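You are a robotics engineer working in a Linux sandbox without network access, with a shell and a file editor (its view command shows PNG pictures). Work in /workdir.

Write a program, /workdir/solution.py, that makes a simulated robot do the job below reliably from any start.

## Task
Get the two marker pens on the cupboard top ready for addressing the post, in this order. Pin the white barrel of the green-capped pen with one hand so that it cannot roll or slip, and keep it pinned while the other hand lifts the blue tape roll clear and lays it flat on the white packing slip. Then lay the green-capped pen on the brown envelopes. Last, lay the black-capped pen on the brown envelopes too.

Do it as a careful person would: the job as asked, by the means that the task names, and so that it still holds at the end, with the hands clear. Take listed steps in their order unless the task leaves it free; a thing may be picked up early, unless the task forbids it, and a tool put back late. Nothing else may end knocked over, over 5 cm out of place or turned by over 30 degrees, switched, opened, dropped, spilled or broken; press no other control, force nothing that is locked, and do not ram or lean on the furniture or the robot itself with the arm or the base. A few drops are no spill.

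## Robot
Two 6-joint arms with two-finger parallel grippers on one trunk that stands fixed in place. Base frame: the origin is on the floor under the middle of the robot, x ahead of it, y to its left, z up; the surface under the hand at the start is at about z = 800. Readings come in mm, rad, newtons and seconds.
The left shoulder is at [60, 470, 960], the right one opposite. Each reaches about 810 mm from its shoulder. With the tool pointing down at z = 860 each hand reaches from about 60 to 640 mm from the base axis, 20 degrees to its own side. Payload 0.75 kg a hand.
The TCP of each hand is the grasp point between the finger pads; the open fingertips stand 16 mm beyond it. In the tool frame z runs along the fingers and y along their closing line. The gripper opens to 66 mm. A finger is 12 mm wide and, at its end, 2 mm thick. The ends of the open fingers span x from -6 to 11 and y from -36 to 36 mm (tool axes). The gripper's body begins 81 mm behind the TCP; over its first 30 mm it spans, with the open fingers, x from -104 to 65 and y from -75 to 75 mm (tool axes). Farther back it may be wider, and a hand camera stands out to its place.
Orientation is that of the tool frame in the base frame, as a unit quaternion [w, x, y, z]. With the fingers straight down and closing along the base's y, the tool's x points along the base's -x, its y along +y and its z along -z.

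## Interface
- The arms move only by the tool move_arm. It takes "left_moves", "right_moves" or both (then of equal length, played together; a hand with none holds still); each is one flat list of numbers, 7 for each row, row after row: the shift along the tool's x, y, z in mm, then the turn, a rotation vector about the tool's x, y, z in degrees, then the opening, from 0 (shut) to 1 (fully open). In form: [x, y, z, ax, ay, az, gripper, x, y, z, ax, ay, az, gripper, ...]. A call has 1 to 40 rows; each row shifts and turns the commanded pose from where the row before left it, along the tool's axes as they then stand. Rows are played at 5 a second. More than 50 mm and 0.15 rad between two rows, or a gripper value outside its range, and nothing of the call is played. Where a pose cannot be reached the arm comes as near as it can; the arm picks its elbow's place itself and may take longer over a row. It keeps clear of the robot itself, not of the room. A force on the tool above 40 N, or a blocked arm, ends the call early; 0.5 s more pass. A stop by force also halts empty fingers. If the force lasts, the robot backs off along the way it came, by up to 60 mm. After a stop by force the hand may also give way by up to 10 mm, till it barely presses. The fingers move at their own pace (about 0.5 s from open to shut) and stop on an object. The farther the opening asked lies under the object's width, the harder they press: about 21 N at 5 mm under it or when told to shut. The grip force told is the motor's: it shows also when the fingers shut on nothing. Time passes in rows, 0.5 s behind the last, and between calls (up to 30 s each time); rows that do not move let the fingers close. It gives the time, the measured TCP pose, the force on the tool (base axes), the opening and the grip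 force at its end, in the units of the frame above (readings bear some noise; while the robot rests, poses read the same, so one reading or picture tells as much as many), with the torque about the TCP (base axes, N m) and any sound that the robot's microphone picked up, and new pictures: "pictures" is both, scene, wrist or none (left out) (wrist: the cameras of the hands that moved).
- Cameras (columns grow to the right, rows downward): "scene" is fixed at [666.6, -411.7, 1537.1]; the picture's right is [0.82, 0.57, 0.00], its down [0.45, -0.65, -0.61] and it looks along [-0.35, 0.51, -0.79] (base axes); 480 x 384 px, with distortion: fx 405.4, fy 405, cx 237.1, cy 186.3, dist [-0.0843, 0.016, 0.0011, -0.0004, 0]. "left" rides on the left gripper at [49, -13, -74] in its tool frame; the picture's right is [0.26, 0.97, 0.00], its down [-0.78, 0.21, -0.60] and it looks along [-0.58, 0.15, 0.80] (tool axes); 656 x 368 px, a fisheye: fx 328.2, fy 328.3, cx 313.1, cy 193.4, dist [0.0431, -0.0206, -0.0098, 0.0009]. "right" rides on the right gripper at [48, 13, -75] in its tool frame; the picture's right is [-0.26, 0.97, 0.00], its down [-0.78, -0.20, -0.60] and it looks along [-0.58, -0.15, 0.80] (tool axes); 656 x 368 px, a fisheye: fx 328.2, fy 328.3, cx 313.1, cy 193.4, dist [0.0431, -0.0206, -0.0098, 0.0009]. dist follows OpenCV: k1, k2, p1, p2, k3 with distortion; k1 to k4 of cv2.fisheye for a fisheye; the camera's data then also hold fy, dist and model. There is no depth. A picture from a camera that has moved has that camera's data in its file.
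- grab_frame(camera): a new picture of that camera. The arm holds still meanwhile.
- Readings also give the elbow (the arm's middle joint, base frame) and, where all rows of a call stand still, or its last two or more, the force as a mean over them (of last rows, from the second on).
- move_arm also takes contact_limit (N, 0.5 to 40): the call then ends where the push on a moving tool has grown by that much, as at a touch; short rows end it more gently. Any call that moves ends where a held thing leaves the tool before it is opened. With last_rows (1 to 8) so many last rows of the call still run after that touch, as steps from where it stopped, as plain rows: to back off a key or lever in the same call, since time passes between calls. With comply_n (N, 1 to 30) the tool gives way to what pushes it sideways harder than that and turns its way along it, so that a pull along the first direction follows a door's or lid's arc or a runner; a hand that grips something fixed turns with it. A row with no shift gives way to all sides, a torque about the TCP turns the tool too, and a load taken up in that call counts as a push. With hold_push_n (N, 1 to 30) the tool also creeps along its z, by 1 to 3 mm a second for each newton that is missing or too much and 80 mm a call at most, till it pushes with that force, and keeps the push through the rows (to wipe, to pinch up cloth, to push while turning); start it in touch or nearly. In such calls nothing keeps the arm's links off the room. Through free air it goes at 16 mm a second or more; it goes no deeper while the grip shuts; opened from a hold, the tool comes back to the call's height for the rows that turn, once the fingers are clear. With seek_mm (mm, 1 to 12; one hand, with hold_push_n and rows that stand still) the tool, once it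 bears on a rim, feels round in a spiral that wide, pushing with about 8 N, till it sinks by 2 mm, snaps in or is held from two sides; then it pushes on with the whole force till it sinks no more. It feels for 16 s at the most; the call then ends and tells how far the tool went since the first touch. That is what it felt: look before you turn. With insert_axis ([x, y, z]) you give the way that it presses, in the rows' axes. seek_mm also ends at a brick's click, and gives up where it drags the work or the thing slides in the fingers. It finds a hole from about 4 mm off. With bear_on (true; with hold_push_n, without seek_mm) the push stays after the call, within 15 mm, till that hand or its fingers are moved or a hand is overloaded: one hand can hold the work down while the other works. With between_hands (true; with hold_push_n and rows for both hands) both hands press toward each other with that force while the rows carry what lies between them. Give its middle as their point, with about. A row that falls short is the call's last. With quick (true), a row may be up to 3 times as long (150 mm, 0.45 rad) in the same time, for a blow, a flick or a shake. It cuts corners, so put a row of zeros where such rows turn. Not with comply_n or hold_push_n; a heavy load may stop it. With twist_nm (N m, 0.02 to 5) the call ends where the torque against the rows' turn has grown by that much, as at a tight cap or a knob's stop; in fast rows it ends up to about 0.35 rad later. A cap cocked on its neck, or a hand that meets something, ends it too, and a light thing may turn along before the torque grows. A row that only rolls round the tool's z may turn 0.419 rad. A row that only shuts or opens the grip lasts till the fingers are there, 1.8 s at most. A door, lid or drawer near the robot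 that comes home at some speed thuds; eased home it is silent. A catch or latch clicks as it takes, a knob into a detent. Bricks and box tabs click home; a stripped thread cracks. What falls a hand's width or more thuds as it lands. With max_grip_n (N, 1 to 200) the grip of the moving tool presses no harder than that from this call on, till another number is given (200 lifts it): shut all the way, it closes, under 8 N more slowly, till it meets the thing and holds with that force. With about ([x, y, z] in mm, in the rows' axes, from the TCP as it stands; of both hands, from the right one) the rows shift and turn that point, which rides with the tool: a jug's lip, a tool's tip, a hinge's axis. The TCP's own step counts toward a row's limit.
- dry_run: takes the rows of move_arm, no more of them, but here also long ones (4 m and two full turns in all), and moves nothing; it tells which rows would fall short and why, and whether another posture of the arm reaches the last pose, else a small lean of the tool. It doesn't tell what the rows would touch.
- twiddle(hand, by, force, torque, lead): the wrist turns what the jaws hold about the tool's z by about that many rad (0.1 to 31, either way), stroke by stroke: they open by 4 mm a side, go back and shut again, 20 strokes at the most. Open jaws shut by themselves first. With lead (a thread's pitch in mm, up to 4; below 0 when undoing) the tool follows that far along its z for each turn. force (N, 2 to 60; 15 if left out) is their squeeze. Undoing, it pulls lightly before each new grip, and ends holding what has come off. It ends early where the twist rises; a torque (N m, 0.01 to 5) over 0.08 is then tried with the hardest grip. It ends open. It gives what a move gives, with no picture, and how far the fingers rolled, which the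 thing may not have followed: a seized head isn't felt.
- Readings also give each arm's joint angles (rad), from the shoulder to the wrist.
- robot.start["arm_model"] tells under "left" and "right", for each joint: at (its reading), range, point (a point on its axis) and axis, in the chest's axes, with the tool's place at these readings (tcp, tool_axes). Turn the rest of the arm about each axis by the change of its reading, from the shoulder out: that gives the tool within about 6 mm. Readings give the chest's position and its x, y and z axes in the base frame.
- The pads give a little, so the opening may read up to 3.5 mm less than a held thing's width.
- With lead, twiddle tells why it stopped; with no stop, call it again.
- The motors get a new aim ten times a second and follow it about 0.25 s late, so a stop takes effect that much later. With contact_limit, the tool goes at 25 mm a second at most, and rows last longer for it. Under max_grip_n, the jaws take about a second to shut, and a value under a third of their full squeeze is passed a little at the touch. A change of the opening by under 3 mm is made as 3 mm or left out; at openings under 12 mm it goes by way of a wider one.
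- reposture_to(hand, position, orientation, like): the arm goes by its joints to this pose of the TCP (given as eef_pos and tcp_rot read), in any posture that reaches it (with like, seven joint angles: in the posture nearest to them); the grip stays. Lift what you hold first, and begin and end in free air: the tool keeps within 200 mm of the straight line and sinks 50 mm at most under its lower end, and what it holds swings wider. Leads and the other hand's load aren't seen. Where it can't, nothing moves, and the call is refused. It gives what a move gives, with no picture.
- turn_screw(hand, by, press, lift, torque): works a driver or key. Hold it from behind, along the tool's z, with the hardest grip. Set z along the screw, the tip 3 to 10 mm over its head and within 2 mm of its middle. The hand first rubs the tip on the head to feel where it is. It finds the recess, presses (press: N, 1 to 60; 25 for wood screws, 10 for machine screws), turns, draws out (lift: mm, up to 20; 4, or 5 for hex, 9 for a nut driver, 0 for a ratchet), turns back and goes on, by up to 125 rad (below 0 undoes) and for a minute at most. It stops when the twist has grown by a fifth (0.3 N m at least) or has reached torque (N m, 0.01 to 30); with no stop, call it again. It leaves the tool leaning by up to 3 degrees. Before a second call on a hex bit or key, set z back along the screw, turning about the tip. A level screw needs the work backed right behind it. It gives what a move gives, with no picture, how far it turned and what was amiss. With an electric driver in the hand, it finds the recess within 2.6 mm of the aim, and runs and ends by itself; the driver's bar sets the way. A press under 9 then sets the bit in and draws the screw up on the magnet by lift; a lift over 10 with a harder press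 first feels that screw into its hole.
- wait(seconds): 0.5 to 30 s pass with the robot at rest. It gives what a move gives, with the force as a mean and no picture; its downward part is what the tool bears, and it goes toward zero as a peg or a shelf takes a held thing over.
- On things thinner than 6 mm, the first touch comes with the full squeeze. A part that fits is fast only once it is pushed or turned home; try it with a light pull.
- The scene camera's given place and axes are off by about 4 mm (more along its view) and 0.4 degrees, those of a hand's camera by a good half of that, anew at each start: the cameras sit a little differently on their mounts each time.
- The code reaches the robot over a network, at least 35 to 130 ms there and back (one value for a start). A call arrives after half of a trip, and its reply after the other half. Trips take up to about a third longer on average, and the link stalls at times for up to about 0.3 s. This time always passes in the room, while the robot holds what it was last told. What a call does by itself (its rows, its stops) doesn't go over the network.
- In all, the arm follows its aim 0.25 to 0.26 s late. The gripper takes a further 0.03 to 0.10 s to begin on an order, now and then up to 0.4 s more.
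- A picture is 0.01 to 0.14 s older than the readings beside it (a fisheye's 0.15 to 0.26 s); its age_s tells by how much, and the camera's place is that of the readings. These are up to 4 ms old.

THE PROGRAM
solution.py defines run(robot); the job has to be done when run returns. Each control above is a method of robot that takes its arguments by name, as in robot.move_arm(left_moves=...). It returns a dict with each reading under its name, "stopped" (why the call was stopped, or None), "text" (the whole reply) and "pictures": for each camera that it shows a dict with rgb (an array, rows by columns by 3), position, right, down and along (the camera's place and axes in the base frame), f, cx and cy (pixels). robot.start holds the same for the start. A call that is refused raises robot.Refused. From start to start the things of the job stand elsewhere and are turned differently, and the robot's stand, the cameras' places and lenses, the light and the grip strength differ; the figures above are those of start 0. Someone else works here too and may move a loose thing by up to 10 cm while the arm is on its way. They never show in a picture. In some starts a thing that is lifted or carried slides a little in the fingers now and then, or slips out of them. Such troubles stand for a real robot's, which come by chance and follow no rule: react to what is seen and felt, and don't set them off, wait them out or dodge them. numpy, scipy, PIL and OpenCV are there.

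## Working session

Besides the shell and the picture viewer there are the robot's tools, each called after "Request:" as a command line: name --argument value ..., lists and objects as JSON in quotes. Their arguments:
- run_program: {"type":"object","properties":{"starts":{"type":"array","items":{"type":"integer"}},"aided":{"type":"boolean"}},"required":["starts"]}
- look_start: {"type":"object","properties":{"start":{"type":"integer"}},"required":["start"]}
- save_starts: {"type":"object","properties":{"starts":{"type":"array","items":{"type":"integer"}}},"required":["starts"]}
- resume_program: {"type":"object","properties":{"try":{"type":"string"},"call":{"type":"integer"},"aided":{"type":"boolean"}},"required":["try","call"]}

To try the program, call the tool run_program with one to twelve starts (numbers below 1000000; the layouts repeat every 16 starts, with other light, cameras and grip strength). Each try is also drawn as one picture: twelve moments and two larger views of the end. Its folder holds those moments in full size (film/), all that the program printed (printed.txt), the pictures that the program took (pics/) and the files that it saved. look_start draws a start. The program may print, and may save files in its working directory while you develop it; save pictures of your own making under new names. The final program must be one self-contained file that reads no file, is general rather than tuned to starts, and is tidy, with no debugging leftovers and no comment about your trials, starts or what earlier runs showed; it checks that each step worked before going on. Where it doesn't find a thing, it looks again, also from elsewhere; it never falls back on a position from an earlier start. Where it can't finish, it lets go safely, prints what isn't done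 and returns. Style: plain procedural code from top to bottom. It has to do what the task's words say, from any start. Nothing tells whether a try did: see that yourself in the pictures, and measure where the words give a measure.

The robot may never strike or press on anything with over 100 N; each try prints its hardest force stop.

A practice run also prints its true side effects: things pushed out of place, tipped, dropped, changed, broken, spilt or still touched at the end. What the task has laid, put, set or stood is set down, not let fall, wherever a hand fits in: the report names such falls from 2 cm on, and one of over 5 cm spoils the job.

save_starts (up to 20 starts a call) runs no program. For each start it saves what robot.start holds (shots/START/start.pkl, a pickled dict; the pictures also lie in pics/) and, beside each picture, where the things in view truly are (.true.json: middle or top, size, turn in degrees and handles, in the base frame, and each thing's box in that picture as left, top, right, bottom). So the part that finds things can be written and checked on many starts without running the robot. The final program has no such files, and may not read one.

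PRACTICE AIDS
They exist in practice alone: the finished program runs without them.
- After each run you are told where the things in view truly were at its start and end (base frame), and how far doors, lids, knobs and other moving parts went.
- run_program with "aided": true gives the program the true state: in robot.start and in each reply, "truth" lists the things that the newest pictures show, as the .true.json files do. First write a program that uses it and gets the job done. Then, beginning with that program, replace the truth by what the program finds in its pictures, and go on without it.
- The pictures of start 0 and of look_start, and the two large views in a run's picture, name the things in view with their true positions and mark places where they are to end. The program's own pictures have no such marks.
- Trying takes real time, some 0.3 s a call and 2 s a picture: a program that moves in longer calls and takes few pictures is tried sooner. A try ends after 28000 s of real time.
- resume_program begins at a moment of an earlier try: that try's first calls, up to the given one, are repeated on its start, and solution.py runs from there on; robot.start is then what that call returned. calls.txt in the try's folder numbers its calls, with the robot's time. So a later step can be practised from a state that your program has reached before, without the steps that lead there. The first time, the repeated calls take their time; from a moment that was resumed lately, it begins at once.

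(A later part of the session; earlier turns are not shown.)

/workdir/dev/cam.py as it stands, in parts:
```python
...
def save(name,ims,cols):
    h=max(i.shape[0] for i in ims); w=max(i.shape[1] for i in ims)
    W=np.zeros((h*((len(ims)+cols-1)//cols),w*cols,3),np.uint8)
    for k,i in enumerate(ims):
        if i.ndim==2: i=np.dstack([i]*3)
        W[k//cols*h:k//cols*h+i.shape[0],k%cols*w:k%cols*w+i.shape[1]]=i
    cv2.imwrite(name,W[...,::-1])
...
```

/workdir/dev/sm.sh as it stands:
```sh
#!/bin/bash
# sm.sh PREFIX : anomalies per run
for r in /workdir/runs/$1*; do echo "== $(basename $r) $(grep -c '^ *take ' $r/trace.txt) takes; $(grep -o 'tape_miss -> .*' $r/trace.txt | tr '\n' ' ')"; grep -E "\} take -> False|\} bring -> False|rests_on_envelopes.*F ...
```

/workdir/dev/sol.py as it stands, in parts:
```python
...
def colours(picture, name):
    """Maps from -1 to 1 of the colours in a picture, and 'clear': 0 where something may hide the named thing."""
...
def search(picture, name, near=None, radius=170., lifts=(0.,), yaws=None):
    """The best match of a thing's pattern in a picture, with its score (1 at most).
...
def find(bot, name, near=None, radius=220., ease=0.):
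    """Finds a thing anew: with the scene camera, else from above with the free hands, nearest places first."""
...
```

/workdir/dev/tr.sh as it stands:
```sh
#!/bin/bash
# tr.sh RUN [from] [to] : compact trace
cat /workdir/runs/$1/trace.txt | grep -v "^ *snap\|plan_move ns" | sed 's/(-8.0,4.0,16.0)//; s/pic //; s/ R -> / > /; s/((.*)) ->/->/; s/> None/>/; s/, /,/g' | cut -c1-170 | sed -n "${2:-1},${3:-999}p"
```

```bash
cd /workdir; dev/tr.sh 013_start219 | awk '/^lay_pen black/{f=1} f' | grep -v "creep\|grip " | head -60; echo; dev/sm.sh 013; cat runs/013_start219/printed.txt | tail; ls runs/013_start219; cat dev/fake.py; cat dev/t3.py
```

```text
lay_pen black {
 plan_move right black -> (inf,None)  (1s)
 plan_move left black -> (inf,None)  (1s)
 plan_move right black -> (inf,None)  (1s)
 find black [786,333,809] {
  travel right [230,-200,1020] > @[226.7,-201.5,1021.1] [180,0,0] F[6,11,5] w65.6 t231 #172
  search black [786,333,809] 220.0 (0.0) -> <[778,337,809] y260 s0.67> 
  travel left [657,331,944] > @[658.7,329.9,942.1] [169,-25,0] F[-20,4,-2] w65.6 t237 #176
  search black [786,333,809] 220.0  -> <[634,491,801] y280 s0.35> 
  search black [786,333,809] 220.0 (0.0) -> <[788,455,809] y272 s0.61> 
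  travel left [491,330,943] > @[491.2,328.6,949.4] [165,-23,0] F[2,-1,5] w65.6 t246 #182
  search black [786,333,809] 220.0  -> <[772,159,801] y280 s0.26> 
  search black [786,333,809] 220.0 (0.0) -> <[778,337,809] y260 s0.67> 
 } find -> 
 plan_move right black -> (inf,None)  (1s)
 plan_move left black -> (inf,None)  (1s)
 plan_move right black -> (inf,None)  (1s)
 find black [786,334,809] {
  travel left [230,200,1020] > @[229.5,199.2,1020.8] [180,0,0] F[2,-1,-8] w65.6 t256 #187
  search black [786,334,809] 220.0 (0.0) -> <[778,338,809] y260 s0.67> 
  travel left [657,331,944] > @[657.0,328.9,941.8] [169,-25,0] F[-20,4,-1] w65.6 t262 #191
  search black [786,334,809] 220.0  -> <[634,480,801] y284 s0.31> 
  search black [786,334,809] 220.0 (0.0) -> <[788,456,809] y272 s0.61> 
  travel left [491,330,943] > @[490.5,329.3,950.0] [165,-23,0] F[-3,0,5] w65.6 t271 #197
  search black [786,334,809] 220.0  -> <[726,186,825] y280 s0.26> 
  search black [786,334,809] 220.0 (0.0) -> <[778,336,809] y260 s0.67> 
 } find -> 
 plan_move right black -> (inf,None)  (1s)
 plan_move left black -> (inf,None)  (1s)
 plan_move right black -> (inf,None)  (1s)
 find black [786,333,809] {
  travel left [230,200,1020] > @[229.0,199.2,1020.6] [180,0,0] F[2,-5,-4] w65.6 t282 #202
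  search black [786,333,809] 220.0 (0.0) -> <[778,337,809] y260 s0.67> 
  travel left [657,331,944] > @[658.3,327.8,941.8] [169,-25,0] F[-20,4,-2] w65.6 t288 #206
  search black [786,333,809] 220.0  -> <[634,485,801] y284 s0.34> 
  search black [786,333,809] 220.0 (0.0) -> <[788,455,809] y272 s0.61> 
  travel left [491,330,943] > @[491.5,329.9,949.8] [165,-23,0] F[1,-2,5] w65.6 t297 #212
  search black [786,333,809] 220.0  -> <[590,265,825] y136 s0.24> 
  search black [786,333,809] 220.0 (0.0) -> <[778,337,809] y260 s0.67> 
 } find -> 
 plan_move right black -> (inf,None)  (1s)
 plan_move left black -> (inf,None)  (1s)
 plan_move right black -> (inf,None)  (1s)
 find black [786,334,809] {
  travel left [230,200,1020] > @[229.5,199.7,1022.0] [180,0,0] F[6,-6,-1] w65.6 t308 #217
  search black [786,334,809] 220.0 (0.0) -> <[778,338,809] y260 s0.67> 
  travel left [657,331,944] > @[659.2,328.0,942.8] [169,-25,0] F[-21,4,-3] w65.6 t315 #221
  search black [786,334,809] 220.0  -> <[634,488,801] y280 s0.36> 
  search black [786,334,809] 220.0 (0.0) -> <[788,456,809] y272 s0.61> 
  travel left [491,330,943] > @[487.4,327.5,949.6] [165,-22,0] F[10,-5,1] w65.6 t322 #226
  search black [786,334,809] 220.0  -> <[608,252,825] y132 s0.24> 
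  search black [786,334,809] 220.0 (0.0) -> <[778,338,809] y260 s0.67> 
 } find -> 
 plan_move right black -> (inf,None)  (1s)
 plan_move left black -> (inf,None)  (1s)
 plan_move right black -> (inf,None)  (1s)
 find black [786,335,809] {
  travel left [230,200,1020] > @[229.1,198.5,1022.4] [180,0,0] F[5,-8,1] w65.6 t333 #231
  search black [786,335,809] 220.0 (0.0) -> <[778,337,809] y260 s0.67> 
  travel left [657,332,944] > @[659.5,331.3,942.8] [169,-25,0] F[-22,5,-4] w65.6 t340 #235

== 013_start208 5 takes; tape_miss -> 1.5  
 rests_on_envelopes black -> False |
== 013_start209 5 takes; tape_miss -> 12.1  

== 013_start210 6 takes; tape_miss -> 4.8  
 } take -> False |
== 013_start211 5 takes; tape_miss -> 3.4  
 STOP #210 stopped in row 7 (left hand): the held thing left| find black [432,-2,800] {| } bring -> False |
== 013_start212 5 takes; tape_miss -> 6.1  
 confirm left black -> False | } take -> False |
== 013_start213 6 takes; tape_miss -> 3.9  
 rests_on_envelopes black -> False | confirm right black -> False | find black [433,-143,823] {| } take -> False |
== 013_start214 6 takes; tape_miss -> 5.7  
 } take -> False | STOP #208 stopped in row 40 (right hand): the held thing le| find black [508,-116,800] {| } bring -> False |
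== 013_start215 5 takes; tape_miss -> 4.4  
 find green [399,43,809] {| } take -> False |
== 013_start216 5 takes; tape_miss -> 6.4  

== 013_start217 4 takes; tape_miss -> 3.5  

== 013_start218 4 takes; tape_miss -> 6.8  

== 013_start219 3 takes; tape_miss -> 8.9  

Stopped: the black-capped pen could not be reached or set down on the envelopes.
Not done: lay the black-capped pen on the envelopes.
calls.txt
film
film.png
pics
printed.txt
solution.py
trace.txt
"""Kinematic stand-in: checks plans, twist, reach and clearance offline."""
import sys,time,pickle,copy
import numpy as np, sol as S
from cam import start
from tv import truths
from scipy.spatial.transform import Rotation as Rot
from multiprocessing import Pool
def hp(p,R):
    half = np.array([[2.5, 25, 16], [-10, 35, -15], [15, 35, -15], [65, 25, -72],[30, 75, -81], [-30, 75, -81], [-115, 32, -85], [-115, 32, -150]])
    return p + np.vstack([half, half * [1, -1, 1]]) @ R.T
class Fake:
    class Refused(Exception): pass
    def __init__(s,k,seed=None):
        st=start(k); T=truths(st); s.T={n:S.place(t['centre'],np.radians(t['yaw']) if n!='tape' else 0.) for n,t in T.items()}
        s.T['tape'].lean=S.turn([1,0,0],-.19)
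        off=s.T['green'].centre-[400,39,809]; s.off=off
        s.clutter={'sponge':(off+[440,-300,0],52,832),'bottle':(off+[680,-340,0],45,1070),'stack':(off+[720,356,0],56,896),'stack2':(off+[720,468,0],56,896)}
        s.note=''
        if seed:
            rng=np.random.default_rng(seed); n=rng.choice(['black','black','slip','envelopes']); t=s.T[n]
            for _ in range(500):
                c=S.place(t.centre+rng.uniform(50,100)*S.level(rng.uniform(0,7)),t.yaw+rng.uniform(-.4,.4))
                a,b,r=S.OUTLINE[n]; P=c.centre+np.array([[u,v,0] for u in np.linspace(-a-r,a+r,7) for v in np.linspace(-b-r,b+r,5)])@S.turn(S.UP,c.yaw).T
                if P[:,0].min()>305+off[0] and P[:,0].max()<770+off[0] and all(S.outside(m,o,P).min()>12 for m,o in s.T.items() if m!=n) and all(np.hypot(*(P-q)[:,:2].T).min()>r_+10 for q,r_,_ in s.clutter.values()):
                    s.T[n]=c; s.note=f'{n}->{c.centre[:2].round()} {np.degrees(c.yaw):.0f}'; break
        s.P={h:(np.array(st[h+'_eef_pos'],float),Rot.from_quat(np.roll(st[h+'_tcp_rot'],-1)).as_matrix()) for h in S.OTHER}
        s.w={'left':66,'right':66}; s.held={}; s.start=s.reply(); s.calls=0; s.worst={}; s.ev=[]
    def reply(s):
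        r={'stopped':None}
        for h,(p,R) in s.P.items(): r.update({h+'_eef_pos':list(p),h+'_tcp_rot':np.roll(Rot.from_matrix(R).as_quat(),1),h+'_width':s.w[h],h+'_contact_force':[0,0,0]})
        return r
    def low(s,k,v):
        if v<s.worst.get(k,(1e9,))[0]: s.worst[k]=(round(float(v),2),s.calls)
    def move_arm(s,left_moves=None,right_moves=None,hold_push_n=None,**o):
        s.calls+=1; h='left' if left_moves else 'right'; rows=np.reshape(left_moves or right_moves,(-1,7)); p,R=s.P[h]
        assert len(rows)<=40
        for r in rows:
            assert np.linalg.norm(r[:3])<=50 and np.radians(np.linalg.norm(r[3:6]))<=.15 and 0<=r[6]<=1,r
            p=p+R@r[:3]; R=R@S.turn(np.radians(r[3:6])); a=S.posture(h,p,R)
            s.low('twist',3.05-abs(a.twist)); s.low('bend',a.bend); s.low('swivel',3.14-abs(a.swivel)); s.low('reach',606-a.stretch); s.low('close',a.stretch)
            H=np.vstack([hp(p,R),p-200*R[:,2]])
            if h in s.held:
                n,d,M=s.held[h]; t=s.T[n]; t.centre=p+R@d; A=R@M
                if n!='tape': t.yaw=S.bearing(A[:,0]); H=np.vstack([H,t.centre+np.outer([-67,67],A[:,0])-9*S.UP])
                else: t.lean=A
            for k,(c,rad,top) in s.clutter.items(): s.low(k[:5],np.maximum(np.hypot(*(H-c)[:,:2].T)-rad,H[:,2]-top).min())
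            s.low('wall',780+s.off[0]-H[:,0].max()); s.low('table',H[[3,4,5,6,11,12,13,14],2].min()-800)
            s.low('hands',S.hand_gap(p+S.HAND_POINTS@R.T,*s.P[S.OTHER[h]]))
            for k,t in s.T.items():
                if k!='slip' and not any(k==v[0] for v in s.held.values()):
                    B=H[[3,4,5,6,11,12,13,14]]; s.low('bulk',np.maximum(S.outside(k,t,B),B[:,2]-t.centre[2]-S.HEIGHT[k]/2).min())
            w=r[6]*66
            if w==0 and h not in s.held:
                tip=p+R@S.TIPS
                for n in('green','black','tape'):
                    if (-20<S.outside(n,s.T[n],tip)<0 if n=='tape' else S.outside(n,s.T[n],tip)<0) and tip[2]<s.T[n].centre[2]+3:
                        t=s.T[n]; x=np.cross(S.UP,R[:,1]); y0=t.yaw
                        if n!='tape': u=(t.centre-tip)@S.level(t.yaw); t.yaw+=(S.bearing(x)-t.yaw+np.pi/2)%np.pi-np.pi/2; t.centre=np.array([*(tip+u*S.level(t.yaw))[:2],t.centre[2]])
                        s.held[h]=(n,R.T@(t.centre-p),R.T@t.lean@S.turn(S.UP,t.yaw)); ang=np.degrees(S.tool_angles(h,p,R))
                        s.ev.append(f'{n[0]}{h[0].upper()}(p{ang[1]:.0f} s{np.degrees(y0-t.yaw):.0f} r{ang[2]:.0f} o{np.linalg.norm((t.centre-tip)[:2]):.0f} d{a.stretch:.0f} t{a.twist:.1f}'); break
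            elif w>0 and h in s.held:
                n=s.held.pop(h)[0]; e=s.T['envelopes']; s.ev[-1]+=f'>{a.twist:.1f}'+(f' m{-S.outside("envelopes",e,S.pen_axis(s.T[n])).max():.0f}' if n!='tape' and S.outside('envelopes',e,s.T[n].centre)<0 else '')+')'
            s.w[h]=15.7 if h in s.held else w
        if hold_push_n:
            if h in s.held:
                n=s.held[h][0]; t=s.T[n]; dz=800+S.HEIGHT[n]/2+14*(S.outside('envelopes',s.T['envelopes'],t.centre)<0)-t.centre[2]; t.centre=t.centre+dz*S.UP
            else: H=hp(p,R); dz=800+14*(S.outside('envelopes',s.T['envelopes'],p)<0)-H[:,2].min()+5.5*abs(R[2,0])
            p=p+dz*S.UP
        s.P[h]=(p,R); return s.reply()
def seen(bot,n): S.note(bot,n,copy.deepcopy(bot.robot.T[n])); return True
S.snap=lambda bot,c:{'a':1}
S.sighting=lambda bot,pic,n,*a:(lambda t:(setattr(t,'score',.7),t)[1])(copy.deepcopy(bot.robot.T[n]))
S.search=lambda *a,**k:S.place(S.UP,score=.7)
S.confirm=lambda bot,h,n:seen(bot,n)
S.slip_under_tape=lambda bot,p:copy.deepcopy(bot.robot.T['slip'])
LIM=dict(twist=.15,bend=.25,swivel=1.3,reach=5,close=260,spong=10,bottl=30,stack=25,wall=25,table=25,hands=35,bulk=10)
def one(a):
    r=Fake(*a); out=[]; S.print=lambda *x:out.append(' '.join(x)); t0=time.time(); S.run(r)
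    return f"{a} {r.note} n{r.calls} {time.time()-t0:.0f}s {' '.join(r.ev[2:] if a[1] and 'slip' not in r.note else r.ev)} {[o for o in out if not o.startswith('All done')] or ''} { {k:v for k,v in r.worst.items() if v[0]<LIM[k]} or ''}"
if __name__=='__main__':
    jobs=[(k,None) for k in range(16)] if len(sys.argv)<2 else [(k%16,k+1) for k in range(int(sys.argv[1]),int(sys.argv[2]))]
    for l in Pool(2).imap(one,jobs): print(l,flush=True)
import fake, sol as S, numpy as np, itertools, time
from types import SimpleNamespace as NS
for a in [(12,45),(1,50),(12,None)]:
    r=fake.Fake(*a); T=r.T; print(a,{k:(v.centre.round().tolist(),round(np.degrees(v.yaw))) for k,v in T.items()})
    T['tape'].centre=T['slip'].centre+12*S.UP
    bot=NS(known=T,pinning=None,first_place=T['green'].centre.copy())
    c,p=S.plan_move(bot,'right','green',S.spots_on_envelopes(bot,'green'))
    e=T['envelopes']; print('green',c,(p.spot.centre-e.centre)@S.turn(S.UP,e.yaw),np.degrees(p.spot.yaw-e.yaw),np.degrees(p.hold.pitch),p.hold.offset)
    T['green']=p.spot
    sp=S.spots_on_envelopes(bot,'black'); print(len(sp))
    for hand in ('right','left'):
      res=[]
      for hc,h in S.holds('black'):
        c,s=S.cheapest(sp,lambda spot:S.awkwardness(bot,hand,'black',spot,*S.tool_pose(spot,h,0.,spot.roll)))
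        if s: res.append((round(hc+c,1),round(np.degrees(h.pitch)),h.offset,round(np.degrees(h.turn)),((s.centre-e.centre)@S.turn(S.UP,e.yaw)).round()[:2].tolist(),round(np.degrees(s.yaw-e.yaw))))
      print(hand,sorted(res)[:5])
```

```bash
cd /workdir; dev/tr.sh 013_start219 | head -30; ls runs/013_start219/pics | head -12; cat dev/cam.py; cat dev/m.py; cat dev/harness.py
```

```text
survey  {
 find tape {
  travel left [230,200,1020] > @[230.6,197.8,1016.9] [180,0,-1] F[7,-12,3] w66.0 t2 #1
  travel right [230,-200,1020] > @[232.5,-197.9,1017.3] [180,0,0] F[8,12,3] w66.0 t3 #2
  search tape None 220.0 (10.0) -> <[392,48,822] y0 s0.84> 
 } find -> 
 find envelopes {
  search envelopes None 220.0 (0.0) -> <[530,-146,807] y72 s0.91> 
 } find -> 
 find slip {
  search slip None 220.0 (0.0) -> <[510,256,800] y68 s0.65> 
 } find -> 
 find black {
  search black None 220.0 (0.0) -> <[778,336,809] y260 s0.66> 
 } find -> 
 find green [392,48,822] 110.0 ease=0.2 {
  search green [392,48,822] 110.0 (0.0) -> <[386,-8,809] y92 s0.58> 
 } find -> 
} survey -> 
pin_green_pen  {
 take green [right off-36 turn0 pitch20 slant[0,0] ] {
  travel right [399,-3,921] > @[398.9,-2.8,921.5] [92,20,0] F[14,18,0] w66.0 t14 #11
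  search green [386,-8,809] 170.0  -> <[400,-16,825] y88 s0.85> 
  fit green <[400,-16,825] y88 s0.85> -> <[399,-17,813] y89 a0.90> 
  creep right [398,-59,849] > True @[396.4,-58.2,847.6] [89,20,0] F[0,0,6] w66.0 t24 #19
   search green [399,-17,809] 22.0 [-10,0,10] (1.6) -> <[399,-25,799] y89 s0.46> 
   fit green <[399,-25,799] y89 s0.46> -> <[400,-19,806] y90 a0.81> 
  confirm right green -> True 
  creep right [400,-61,837] > True @[401.0,-61.6,835.6] [90,20,0] F[4,4,4] w45.9 t27 #23
  press_down right 2 -> 818.1 @[402.1,-62.2,818.1] [89,20,0] F[2,-1,7] w46.2 t36 #25
000_left.json
000_left.png
000_right.json
000_right.png
000_scene.json
000_scene.png
003_scene.json
003_scene.png
004_scene.json
004_scene.png
005_scene.json
005_scene.png
import numpy as np, cv2, pickle, json
from scipy.spatial.transform import Rotation as Rot
def rot(q): return Rot.from_quat([q[1], q[2], q[3], q[0]]).as_matrix()
def axes(p): return np.array([p['right'],p['down'],p['along']]).T
def proj_cam(p,X):
    d=p['dist']
    if p['model']=='fisheye':
        r=np.hypot(X[...,0],X[...,1])+1e-9; t=np.arctan2(r,X[...,2]); t2=t*t
        s=t*(1+t2*(d[0]+t2*(d[1]+t2*(d[2]+t2*d[3]))))/r
        x,y=X[...,0]*s,X[...,1]*s
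    else:
        a,b=X[...,0]/X[...,2],X[...,1]/X[...,2]; r2=a*a+b*b
        s=1+r2*(d[0]+r2*(d[1]+r2*d[4]))
        x=a*s+2*d[2]*a*b+d[3]*(r2+2*a*a); y=b*s+d[2]*(r2+2*b*b)+2*d[3]*a*b
    return np.stack([p['f']*x+p['cx'],p['fy']*y+p['cy']],-1)
def proj(p,P): return proj_cam(p,(np.asarray(P,float)-p['position'])@axes(p))
def unproj_cam(p,uv):
    uv=np.asarray(uv,float); x=(uv[...,0]-p['cx'])/p['f']; y=(uv[...,1]-p['cy'])/p['fy']; d=p['dist']
    td=np.hypot(x,y)+1e-12; t=td.copy()
    for i in range(20):
        t2=t*t; t=td/(1+t2*(d[0]+t2*(d[1]+t2*(d[2]+t2*d[3]))))
    return np.stack([np.sin(t)*x/td,np.sin(t)*y/td,np.cos(t)],-1)
def Rz(a): return Rot.from_euler('z',a,degrees=True).as_matrix()
def shapes(t):
    c=np.array(t['centre']); out=[]
    a=np.linspace(0,2*np.pi,60)
    if t['name']=='masking tape':
        R=Rot.from_euler('x',-t['tilt'],degrees=True).as_matrix()
        for r,z in((56,12.5),(38,12.5),(56,-12.5)): out.append(c+np.c_[r*np.cos(a),r*np.sin(a),z+0*a]@R.T)
    elif t['name']=='marker pen':
        R=Rz(t['yaw'])
        for x in(-67.5,67.5): out.append(c+np.c_[x+0*a,9*np.cos(a),9*np.sin(a)]@R.T)
        out.append(c+np.linspace([-67.5,0,0],[67.5,0,0],20)@R.T)
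    elif t['name'] in('packing slip','bundle of envelopes'):
        s=np.array(t['size'])/2; k=np.array([[1,1,1],[1,-1,1],[-1,-1,1],[-1,1,1],[1,1,1]])*s
        out.append(c+np.concatenate([np.linspace(k[i],k[i+1],20) for i in range(4)])@Rz(t['yaw']).T)
    return out
def overlay(p,truth,sc=1):
    im=cv2.resize(p['rgb'],None,fx=sc,fy=sc,interpolation=cv2.INTER_CUBIC)
    for t in truth:
        for s in shapes(t):
            uv=(proj(p,s)+.5)*sc-.5
            cv2.polylines(im,[np.round(uv*16).astype(np.int32)],False,(255,0,255),1,cv2.LINE_AA,4)
    return im
def save(name,ims,cols):
    h=max(i.shape[0] for i in ims); w=max(i.shape[1] for i in ims)
    W=np.zeros((h*((len(ims)+cols-1)//cols),w*cols,3),np.uint8)
    for k,i in enumerate(ims):
        if i.ndim==2: i=np.dstack([i]*3)
        W[k//cols*h:k//cols*h+i.shape[0],k%cols*w:k%cols*w+i.shape[1]]=i
    cv2.imwrite(name,W[...,::-1])
def start(k):
    s=pickle.load(open(f'/workdir/shots/{k}/start.pkl','rb')); th={}
    for c in ['scene','left','right']:
        for t in json.load(open(f'/workdir/shots/{k}/pics/000_{c}.true.json'))['things']: th[(t['name'],tuple(t['centre']))]=t
    s['truth']=list(th.values()); return s
import sys
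from PIL import Image, ImageDraw
# usage: m.py out cols scale files...
out,cols,sc=sys.argv[1],int(sys.argv[2]),float(sys.argv[3]); fs=sys.argv[4:]
ims=[Image.open(f).convert('RGB') for f in fs]
ims=[i.resize((int(i.width*sc),int(i.height*sc)),Image.BICUBIC) for i in ims]
w=max(i.width for i in ims);h=max(i.height for i in ims)
W=Image.new('RGB',(w*cols,h*((len(ims)+cols-1)//cols)))
for k,(i,f) in enumerate(zip(ims,fs)):
    ImageDraw.Draw(i).text((4,4),'/'.join(f.split('/')[-3:]).replace('pics/','').replace('.png',''),fill=(255,0,255))
    W.paste(i,((k%cols)*w,(k//cols)*h))
W.save(out)


# ======== debug harness (dev only)
import time as _t
_depth=[0]; _calls=[0]; _B=[None]
def _f(x):
    if isinstance(x,SimpleNamespace):
        if hasattr(x,'robot'): _B[0]=x; return ''
        if hasattr(x,'centre'):
            return f"<{x.centre.round().astype(int).tolist()} y{np.degrees(x.yaw):.0f}"+(f" s{x.score:.2f}" if hasattr(x,'score') else '')+(f" a{x.agreement:.2f}" if hasattr(x,'agreement') else '')+(f" l{np.degrees(np.arccos(min(1,x.lean[2,2]))):.0f}" if x.lean[2,2]<.9999 else '')+'>'
        if hasattr(x,'hold'): return f"[{x.hand} off{x.hold.offset:.0f} turn{np.degrees(x.hold.turn):.0f} pitch{np.degrees(x.hold.pitch):.0f} slant{np.degrees(x.slant).round().astype(int).tolist()} {_f(getattr(x,'spot',''))}]"
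        return 'ns'
    if isinstance(x,dict): return 'pic'
    if isinstance(x,np.ndarray): return 'R' if x.ndim==2 else str(x.round().astype(int).tolist())
    if isinstance(x,(float,np.floating)): return f'{x:.1f}'
    if isinstance(x,(tuple,list)): return '('+','.join(_f(v) for v in x[:3])+')'
    if callable(x): return ''
    return str(x)
def _state(h):
    b=_B[0]; l=b.last
    return f"@{np.round(l[h+'_eef_pos'],1).tolist()} {np.degrees(tool_angles(h,*pose(b,h))).round().astype(int).tolist()} F{np.round(l[h+'_contact_force']).astype(int).tolist()} w{l[h+'_width']:.1f} t{l['clock']:.0f}"
_LOG=open('trace.txt','w')
def _wrap(n,pre):
    f=globals()[n]
    def g(*a,**k):
        s=' '.join(filter(None,[_f(v) for v in a]+[f'{q}={_f(v)}' for q,v in k.items()]))
        if pre: print(' '*_depth[0]+f'{n} {s} {{',file=_LOG,flush=True)
        _depth[0]+=1; t0=_t.time()
        try: r=f(*a,**k)
        finally: _depth[0]-=1
        h=next((v for v in a if isinstance(v,str) and v in OTHER),None)
        print(' '*_depth[0]+(f'}} {n}' if pre else f'{n} {s}')+f' -> {_f(r)} '+(_state(h) if h and n in _MOVES else '')+(f' #{_calls[0]}' if n in _MOVES or n=='snap' else '')+(f' ({_t.time()-t0:.0f}s)' if n=='plan_move' else ''),file=_LOG,flush=True)
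        return r
    globals()[n]=g
_MOVES=('grip','creep','press_down','travel','carry','go')
for _n in ('survey','pin_green_pen','lay_tape','unpin','lay_pen','take','bring','find','has_moved','tape_miss','check_envelopes','measure_envelopes','withdraw'): _wrap(_n,True)
for _n in _MOVES[:-1]+('snap','search','fit','confirm','calibrate','plan_move','rests_on_envelopes'): _wrap(_n,False)
_run=run
class _R:
    def __init__(s,r): s.r=r; s.start=r.start; s.Refused=r.Refused
    def grab_frame(s,**k): _calls[0]+=1; return s.r.grab_frame(**k)
    def move_arm(s,**k):
        _calls[0]+=1; r=s.r.move_arm(**k)
        if r['stopped']: print(' '*_depth[0]+f'STOP #{_calls[0]}',r['stopped'],file=_LOG,flush=True)
        if 'thud' in r['text'] or 'sound' in r['text']: print(' '*_depth[0]+f'SOUND #{_calls[0]}',[l for l in r['text'].split('\n') if 'thud' in l or 'sound' in l],file=_LOG,flush=True)
        return r
def run(robot): _run(_R(robot))
```

```bash
cd /workdir; ls runs/013_start219/pics | tr '\n' ' ' | cut -c1-1500; python dev/m.py dev/v.png 1 2.5 runs/013_start219/pics/006_scene.png
```

```text
000_left.json 000_left.png 000_right.json 000_right.png 000_scene.json 000_scene.png 003_scene.json 003_scene.png 004_scene.json 004_scene.png 005_scene.json 005_scene.png 006_scene.json 006_scene.png 007_scene.json 007_scene.png 013_right.json 013_right.png 023_right.json 023_right.png 049_left.json 049_left.png 058_left.json 058_left.png 078_scene.json 078_scene.png 103_left.json 103_left.png 108_scene.json 108_scene.png 109_scene.json 109_scene.png 124_scene.json 124_scene.png 128_right.json 128_right.png 134_right.json 134_right.png 142_right.json 142_right.png 173_scene.json 173_scene.png 195_right.json 195_right.png 200_scene.json 200_scene.png 204_left.json 204_left.png 205_scene.json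 205_scene.png 210_left.json 210_left.png 211_scene.json 211_scene.png 215_scene.json 215_scene.png 219_left.json 219_left.png 220_scene.json 220_scene.png 225_left.json 225_left.png 226_scene.json 226_scene.png 230_scene.json 230_scene.png 234_left.json 234_left.png 235_scene.json 235_scene.png 240_left.json 240_left.png 241_scene.json 241_scene.png 245_scene.json 245_scene.png 249_left.json 249_left.png 250_scene.json 250_scene.png 254_left.json 254_left.png 255_scene.json 255_scene.png 259_scene.json 259_scene.png 263_left.json 263_left.png 264_scene.json 264_scene.png 268_left.json 268_left.png 269_scene.json 269_scene.png 273_scene.json 273_scene.png 277_left.json 277_left.png 278_scene.json 278_scene.png 283_left.json 283_left.png 284_scene.json 284_scene.png 288_scene.json 288_scene
```

View /workdir/dev/v.png

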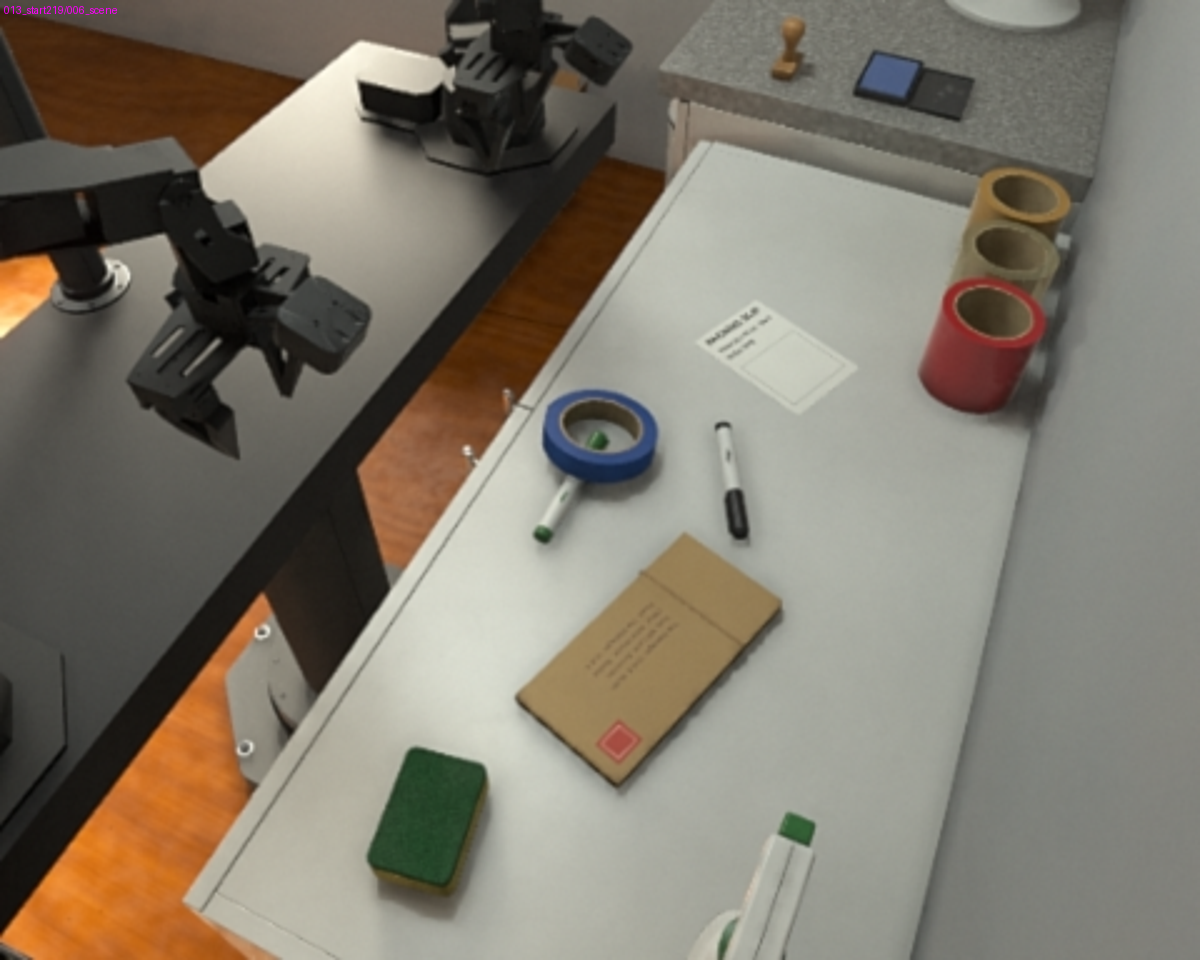

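```bash
cd /workdir/dev; cat tv.py | head -40; cat ../runs/013_start219/pics/006_scene.json; cat > lp.py <<'E'
import json,cv2,numpy as np
def load(f):
    f=f.replace('.png','').replace('.json','')
    j=json.load(open(f+'.json')); p=dict(j); p['rgb']=cv2.imread(f+'.png')[...,::-1].copy()
    for k in('position','right','down','along'): p[k]=np.array(p[k],float)
    return p
E
cat > t5.py <<'E'
import sol as S, numpy as np, cv2
from lp import load
from cam import save
p=load('../runs/013_start219/pics/006_scene')
print(p.keys())
f=S.search(p,'black',np.array([534,60,809.]),60); print(f.centre,np.degrees(f.yaw),f.score)
m=S.colours(p,'black')
u=lambda a:cv2.resize(((a+1)*127).astype(np.uint8),None,fx=1.5,fy=1.5)
save('v.png',[u(m['black']),u(m['white']),u(m['clear']*2-1),u(np.clip(np.exp(m['tone'])*2-1,-1,1))],2)
E
python t5.py
```

```text
import sys,time,importlib
from cam import *
import vis
from multiprocessing import Pool
cv2.setNumThreads(1)
def truths(s):
    pens=sorted([t for t in s['truth'] if t['name']=='marker pen'],key=lambda t:t['centre'][0])
    T={'green':pens[0],'black':pens[1]}
    for t in s['truth']:
        n={'masking tape':'tape','packing slip':'slip','bundle of envelopes':'envelopes'}.get(t['name'])
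        if n: T[n]=t
    return T
def err(name,f,t):
    e=np.linalg.norm(f.centre[:2]-t['centre'][:2]); per={'tape':1e-9,'envelopes':180,'slip':180}.get(name,360)
    return e,abs((np.degrees(f.yaw)-t['yaw']+per/2)%per-per/2)
def one(k):
    s=start(k); T=truths(s); out=[]
    for cam in cams:
        for n in names:
            if n not in T: continue
            t0=time.time(); f=vis.search(s['pictures'][cam],n); out.append((k,cam,n,f.score,*err(n,f,T[n]),time.time()-t0,f.centre))
    return out
if __name__=='__main__':
    cams=sys.argv[1].split(','); names=sys.argv[2].split(',')
    R=sum(Pool(2).map(one,range(56)),[])
    for cam in cams:
      for n in names:
        r=[x for x in R if x[2]==n and x[1]==cam]; lim=20 if cam=='scene' else 45
        good=[x for x in r if x[4]<lim and x[5]<20]; bad=[x for x in r if x not in good] if 0 else [x for x in r if not(x[4]<lim and x[5]<20)]
        print(cam,n,'good',len(good),'score',np.percentile([x[3] for x in good],[0,10,50,100]).round(2),'err',np.percentile([x[4] for x in good],[50,90,100]).round(1),'yaw',np.percentile([x[5] for x in good],[50,90,100]).round(1),'t %.2f'%np.mean([x[6] for x in r]))
        print('   low',[(x[0],round(x[3],2)) for x in sorted(good,key=lambda x:x[3])[:5]])
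        print('   bad',[(x[0],round(x[3],2),int(x[4]),int(x[5])) for x in sorted(bad,key=lambda x:-x[3])[:12]])
{"position": [654.5, -539.9, 1553.5], "right": [0.9095, 0.4157, 0.0], "down": [0.3203, -0.7008, -0.6374], "along": [-0.265, 0.5797, -0.7705], "f": 393.6, "cx": 237.1, "cy": 186.3, "fy": 393.3, "dist": [-0.0843, 0.016, 0.0011, -0.0004, 0], "model": "radial", "age_s": 0.026}dict_keys(['position', 'right', 'down', 'along', 'f', 'cx', 'cy', 'fy', 'dist', 'model', 'age_s', 'rgb'])
[524.  68. 809.] 296.0 0.5761280655860901
```

View /workdir/dev/v.png

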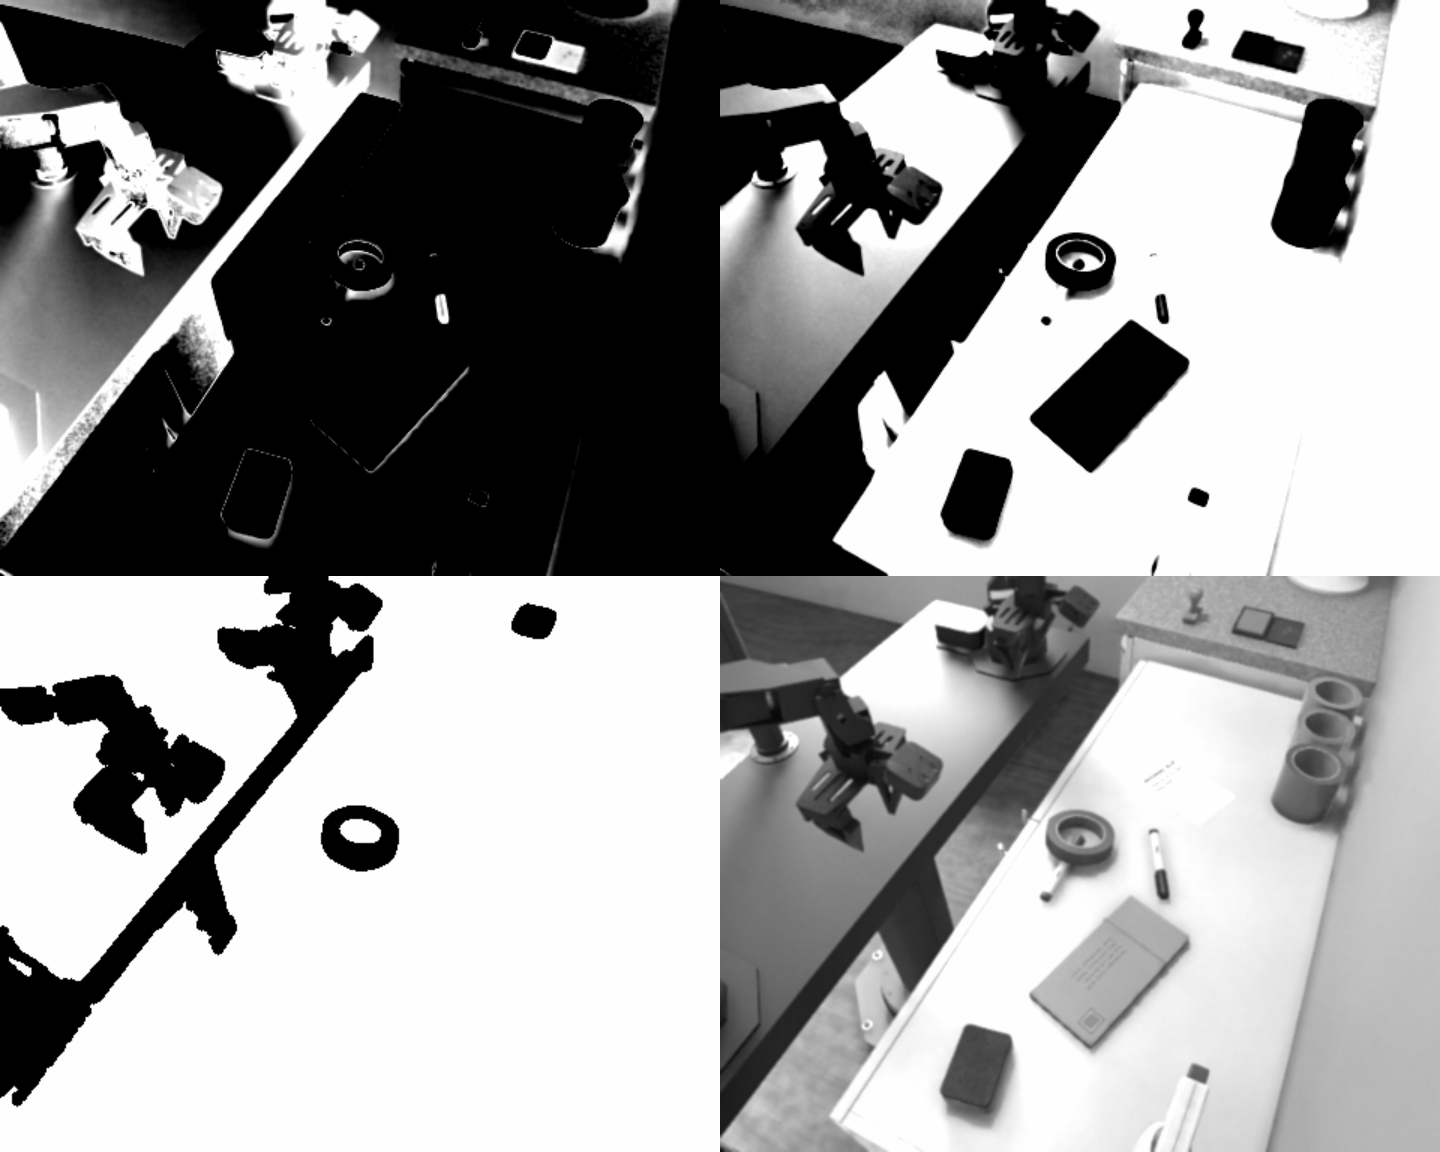

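Request:
save_starts --starts '[1000,1001,1002,1003,1004,1005,1006,1007,1008,1009,1010,1011,1012,1013,1014,1015,1016,1017,1018,1019]'

```text
shots/1000: start.pkl, pics/000_scene.true.json, pics/000_right.true.json, pics/000_left.true.json
shots/1001: start.pkl, pics/000_scene.true.json, pics/000_right.true.json, pics/000_left.true.json
shots/1002: start.pkl, pics/000_scene.true.json, pics/000_right.true.json, pics/000_left.true.json
shots/1003: start.pkl, pics/000_scene.true.json, pics/000_right.true.json, pics/000_left.true.json
shots/1004: start.pkl, pics/000_scene.true.json, pics/000_right.true.json, pics/000_left.true.json
shots/1005: start.pkl, pics/000_scene.true.json, pics/000_right.true.json, pics/000_left.true.json
shots/1006: start.pkl, pics/000_scene.true.json, pics/000_right.true.json, pics/000_left.true.json
shots/1007: start.pkl, pics/000_scene.true.json, pics/000_right.true.json, pics/000_left.true.json
shots/1008: start.pkl, pics/000_scene.true.json, pics/000_right.true.json, pics/000_left.true.json
shots/1009: start.pkl, pics/000_scene.true.json, pics/000_right.true.json, pics/000_left.true.json
shots/1010: start.pkl, pics/000_scene.true.json, pics/000_right.true.json, pics/000_left.true.json
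shots/1011: start.pkl, pics/000_scene.true.json, pics/000_right.true.json, pics/000_left.true.json
shots/1012: start.pkl, pics/000_scene.true.json, pics/000_right.true.json, pics/000_left.true.json
shots/1013: start.pkl, pics/000_scene.true.json, pics/000_right.true.json, pics/000_left.true.json
shots/1014: start.pkl, pics/000_scene.true.json, pics/000_right.true.json, pics/000_left.true.json
shots/1015: start.pkl, pics/000_scene.true.json, pics/000_right.true.json, pics/000_left.true.json
shots/1016: start.pkl, pics/000_scene.true.json, pics/000_right.true.json, pics/000_left.true.json
shots/1017: start.pkl, pics/000_scene.true.json, pics/000_right.true.json, pics/000_left.true.json
shots/1018: start.pkl, pics/000_scene.true.json, pics/000_right.true.json, pics/000_left.true.json
shots/1019: start.pkl, pics/000_scene.true.json, pics/000_right.true.json, pics/000_left.true.json
```

Request:
save_starts --starts '[1020,1021,1022,1023,1024,1025,1026,1027,1028,1029,1030,1031,1032,1033,1034,1035,1036,1037,1038,1039]'

```text
shots/1020: start.pkl, pics/000_scene.true.json, pics/000_right.true.json, pics/000_left.true.json
shots/1021: start.pkl, pics/000_scene.true.json, pics/000_right.true.json, pics/000_left.true.json
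shots/1022: start.pkl, pics/000_scene.true.json, pics/000_right.true.json, pics/000_left.true.json
shots/1023: start.pkl, pics/000_scene.true.json, pics/000_right.true.json, pics/000_left.true.json
shots/1024: start.pkl, pics/000_scene.true.json, pics/000_right.true.json, pics/000_left.true.json
shots/1025: start.pkl, pics/000_scene.true.json, pics/000_right.true.json, pics/000_left.true.json
shots/1026: start.pkl, pics/000_scene.true.json, pics/000_right.true.json, pics/000_left.true.json
shots/1027: start.pkl, pics/000_scene.true.json, pics/000_right.true.json, pics/000_left.true.json
shots/1028: start.pkl, pics/000_scene.true.json, pics/000_right.true.json, pics/000_left.true.json
shots/1029: start.pkl, pics/000_scene.true.json, pics/000_right.true.json, pics/000_left.true.json
shots/1030: start.pkl, pics/000_scene.true.json, pics/000_right.true.json, pics/000_left.true.json
shots/1031: start.pkl, pics/000_scene.true.json, pics/000_right.true.json, pics/000_left.true.json
shots/1032: start.pkl, pics/000_scene.true.json, pics/000_right.true.json, pics/000_left.true.json
shots/1033: start.pkl, pics/000_scene.true.json, pics/000_right.true.json, pics/000_left.true.json
shots/1034: start.pkl, pics/000_scene.true.json, pics/000_right.true.json, pics/000_left.true.json
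shots/1035: start.pkl, pics/000_scene.true.json, pics/000_right.true.json, pics/000_left.true.json
shots/1036: start.pkl, pics/000_scene.true.json, pics/000_right.true.json, pics/000_left.true.json
shots/1037: start.pkl, pics/000_scene.true.json, pics/000_right.true.json, pics/000_left.true.json
shots/1038: start.pkl, pics/000_scene.true.json, pics/000_right.true.json, pics/000_left.true.json
shots/1039: start.pkl, pics/000_scene.true.json, pics/000_right.true.json, pics/000_left.true.json
```

Request:
save_starts --starts '[1040,1041,1042,1043,1044,1045,1046,1047,1048,1049,1050,1051,1052,1053,1054,1055,1056,1057,1058,1059]'

```text
shots/1040: start.pkl, pics/000_scene.true.json, pics/000_right.true.json, pics/000_left.true.json
shots/1041: start.pkl, pics/000_scene.true.json, pics/000_right.true.json, pics/000_left.true.json
shots/1042: start.pkl, pics/000_scene.true.json, pics/000_right.true.json, pics/000_left.true.json
shots/1043: start.pkl, pics/000_scene.true.json, pics/000_right.true.json, pics/000_left.true.json
shots/1044: start.pkl, pics/000_scene.true.json, pics/000_right.true.json, pics/000_left.true.json
shots/1045: start.pkl, pics/000_scene.true.json, pics/000_right.true.json, pics/000_left.true.json
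shots/1046: start.pkl, pics/000_scene.true.json, pics/000_right.true.json, pics/000_left.true.json
shots/1047: start.pkl, pics/000_scene.true.json, pics/000_right.true.json, pics/000_left.true.json
shots/1048: start.pkl, pics/000_scene.true.json, pics/000_right.true.json, pics/000_left.true.json
shots/1049: start.pkl, pics/000_scene.true.json, pics/000_right.true.json, pics/000_left.true.json
shots/1050: start.pkl, pics/000_scene.true.json, pics/000_right.true.json, pics/000_left.true.json
shots/1051: start.pkl, pics/000_scene.true.json, pics/000_right.true.json, pics/000_left.true.json
shots/1052: start.pkl, pics/000_scene.true.json, pics/000_right.true.json, pics/000_left.true.json
shots/1053: start.pkl, pics/000_scene.true.json, pics/000_right.true.json, pics/000_left.true.json
shots/1054: start.pkl, pics/000_scene.true.json, pics/000_right.true.json, pics/000_left.true.json
shots/1055: start.pkl, pics/000_scene.true.json, pics/000_right.true.json, pics/000_left.true.json
shots/1056: start.pkl, pics/000_scene.true.json, pics/000_right.true.json, pics/000_left.true.json
shots/1057: start.pkl, pics/000_scene.true.json, pics/000_right.true.json, pics/000_left.true.json
shots/1058: start.pkl, pics/000_scene.true.json, pics/000_right.true.json, pics/000_left.true.json
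shots/1059: start.pkl, pics/000_scene.true.json, pics/000_right.true.json, pics/000_left.true.json
```

Request:
save_starts --starts '[1060,1061,1062,1063,1064,1065,1066,1067,1068,1069,1070,1071,1072,1073,1074,1075,1076,1077,1078,1079]'

```text
shots/1060: start.pkl, pics/000_scene.true.json, pics/000_right.true.json, pics/000_left.true.json
shots/1061: start.pkl, pics/000_scene.true.json, pics/000_right.true.json, pics/000_left.true.json
shots/1062: start.pkl, pics/000_scene.true.json, pics/000_right.true.json, pics/000_left.true.json
shots/1063: start.pkl, pics/000_scene.true.json, pics/000_right.true.json, pics/000_left.true.json
shots/1064: start.pkl, pics/000_scene.true.json, pics/000_right.true.json, pics/000_left.true.json
shots/1065: start.pkl, pics/000_scene.true.json, pics/000_right.true.json, pics/000_left.true.json
shots/1066: start.pkl, pics/000_scene.true.json, pics/000_right.true.json, pics/000_left.true.json
shots/1067: start.pkl, pics/000_scene.true.json, pics/000_right.true.json, pics/000_left.true.json
shots/1068: start.pkl, pics/000_scene.true.json, pics/000_right.true.json, pics/000_left.true.json
shots/1069: start.pkl, pics/000_scene.true.json, pics/000_right.true.json, pics/000_left.true.json
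shots/1070: start.pkl, pics/000_scene.true.json, pics/000_right.true.json, pics/000_left.true.json
shots/1071: start.pkl, pics/000_scene.true.json, pics/000_right.true.json, pics/000_left.true.json
shots/1072: start.pkl, pics/000_scene.true.json, pics/000_right.true.json, pics/000_left.true.json
shots/1073: start.pkl, pics/000_scene.true.json, pics/000_right.true.json, pics/000_left.true.json
shots/1074: start.pkl, pics/000_scene.true.json, pics/000_right.true.json, pics/000_left.true.json
shots/1075: start.pkl, pics/000_scene.true.json, pics/000_right.true.json, pics/000_left.true.json
shots/1076: start.pkl, pics/000_scene.true.json, pics/000_right.true.json, pics/000_left.true.json
shots/1077: start.pkl, pics/000_scene.true.json, pics/000_right.true.json, pics/000_left.true.json
shots/1078: start.pkl, pics/000_scene.true.json, pics/000_right.true.json, pics/000_left.true.json
shots/1079: start.pkl, pics/000_scene.true.json, pics/000_right.true.json, pics/000_left.true.json
```

```bash
cd /workdir; ls runs; ls runs/013_start218 runs/013_start218/pics | head -30; cat runs/013_start218/printed.txt; grep -l truth runs/013_start218/* ; head -c 600 runs/013_start218/calls.txt
```

```text
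002_start0
003_start5
004_start0
004_start1
004_start12
004_start9
007_start11
008_start3
008_start5
009_start0
009_start1
009_start10
009_start11
009_start12
009_start9
010_start102
010_start104
010_start106
010_start113
011_start128
011_start130
011_start131
011_start132
011_start133
011_start135
011_start137
011_start139
011_start140
011_start141
011_start142
011_start143
012_start131
013_start208
013_start209
013_start210
013_start211
013_start212
013_start213
013_start214
013_start215
013_start216
013_start217
013_start218
013_start219
runs/013_start218:
calls.txt
film
film.png
pics
printed.txt
solution.py
trace.txt

runs/013_start218/pics:
000_left.json
000_left.png
000_right.json
000_right.png
000_scene.json
000_scene.png
003_scene.json
003_scene.png
004_scene.json
004_scene.png
005_scene.json
005_scene.png
006_scene.json
006_scene.png
007_scene.json
007_scene.png
012_right.json
012_right.png
023_right.json
023_right.png
All done.
1 1.8 s move_arm
2 3.6 s move_arm
3 3.8 s grab_frame
4 4.0 s grab_frame
5 4.8 s grab_frame
6 6.0 s grab_frame
7 8.1 s grab_frame
8 9.5 s move_arm
9 13.2 s move_arm
10 14.6 s move_arm
11 14.7 s grab_frame
12 19.0 s move_arm
13 20.0 s move_arm
14 21.0 s move_arm
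15 22.1 s move_arm
16 23.2 s move_arm
17 24.2 s move_arm
18 25.1 s move_arm
19 26.0 s move_arm
20 26.1 s grab_frame
21 27.3 s move_arm
22 28.1 s move_arm
23 29.0 s move_arm
24 33.6 s move_arm
25 38.2 s move_arm
26 39.4 s move_arm
27 40.5 s move_arm
28 41.5 s move_arm
29 42.5 s move_arm
30 43.4 s move_arm
31 44.4 s move_arm
32 45.4 s movegrep: runs/013_start218/film: Is a directory
grep: runs/013_start218/pics: Is a directory
```

```bash
cd /workdir/dev; sed -i "s|p=load(f'../runs/{k}/pics/006_scene')|p=load(sorted(__import__('glob').glob(f'../runs/{k}/pics/*_scene.png'))[1])|" ev.py; time python ev.py black
```

```text
black 164 true [0.28 0.36 0.65 0.84 0.95] false [0.57 0.68 0.72 0.83] err [ 8. 16. 39.]
  low   [('13', 0.28, 0.31), ('48', 0.28, 0.28), ('142r', 0.3, 0.52), ('45', 0.31, 0.31), ('139r', 0.52, 0.45), ('219r', 0.57, 0.67), ('1028', 0.6, 0.49), ('1003', 0.6, 0.44), ('1020', 0.6, 0.55), ('52', 0.61, 0.5)]
  false [('46', 0.88, 0.83, [632, -290]), ('1073', 0.9, 0.74, [790, -414]), ('1036', 0.86, 0.73, [518, 100]), ('1030', 0.87, 0.72, [794, 352]), ('1078', 0.77, 0.72, [792, 484]), ('27', 0.94, 0.72, [794, 388]), ('12', 0.87, 0.71, [522, 112]), ('1056', 0.69, 0.71, [796, 390])]
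  loses [('13', 0.28, 0.31), ('45', 0.31, 0.31), ('48', 0.28, 0.28), ('1056', 0.69, 0.71), ('142r', 0.3, 0.52), ('219r', 0.57, 0.67)]
  yaw   [('13', 0.28, 152), ('48', 0.28, 27), ('142r', 0.3, 64)]
real	3m23.460s
user	6m34.215s
sys	0m1.938s
```

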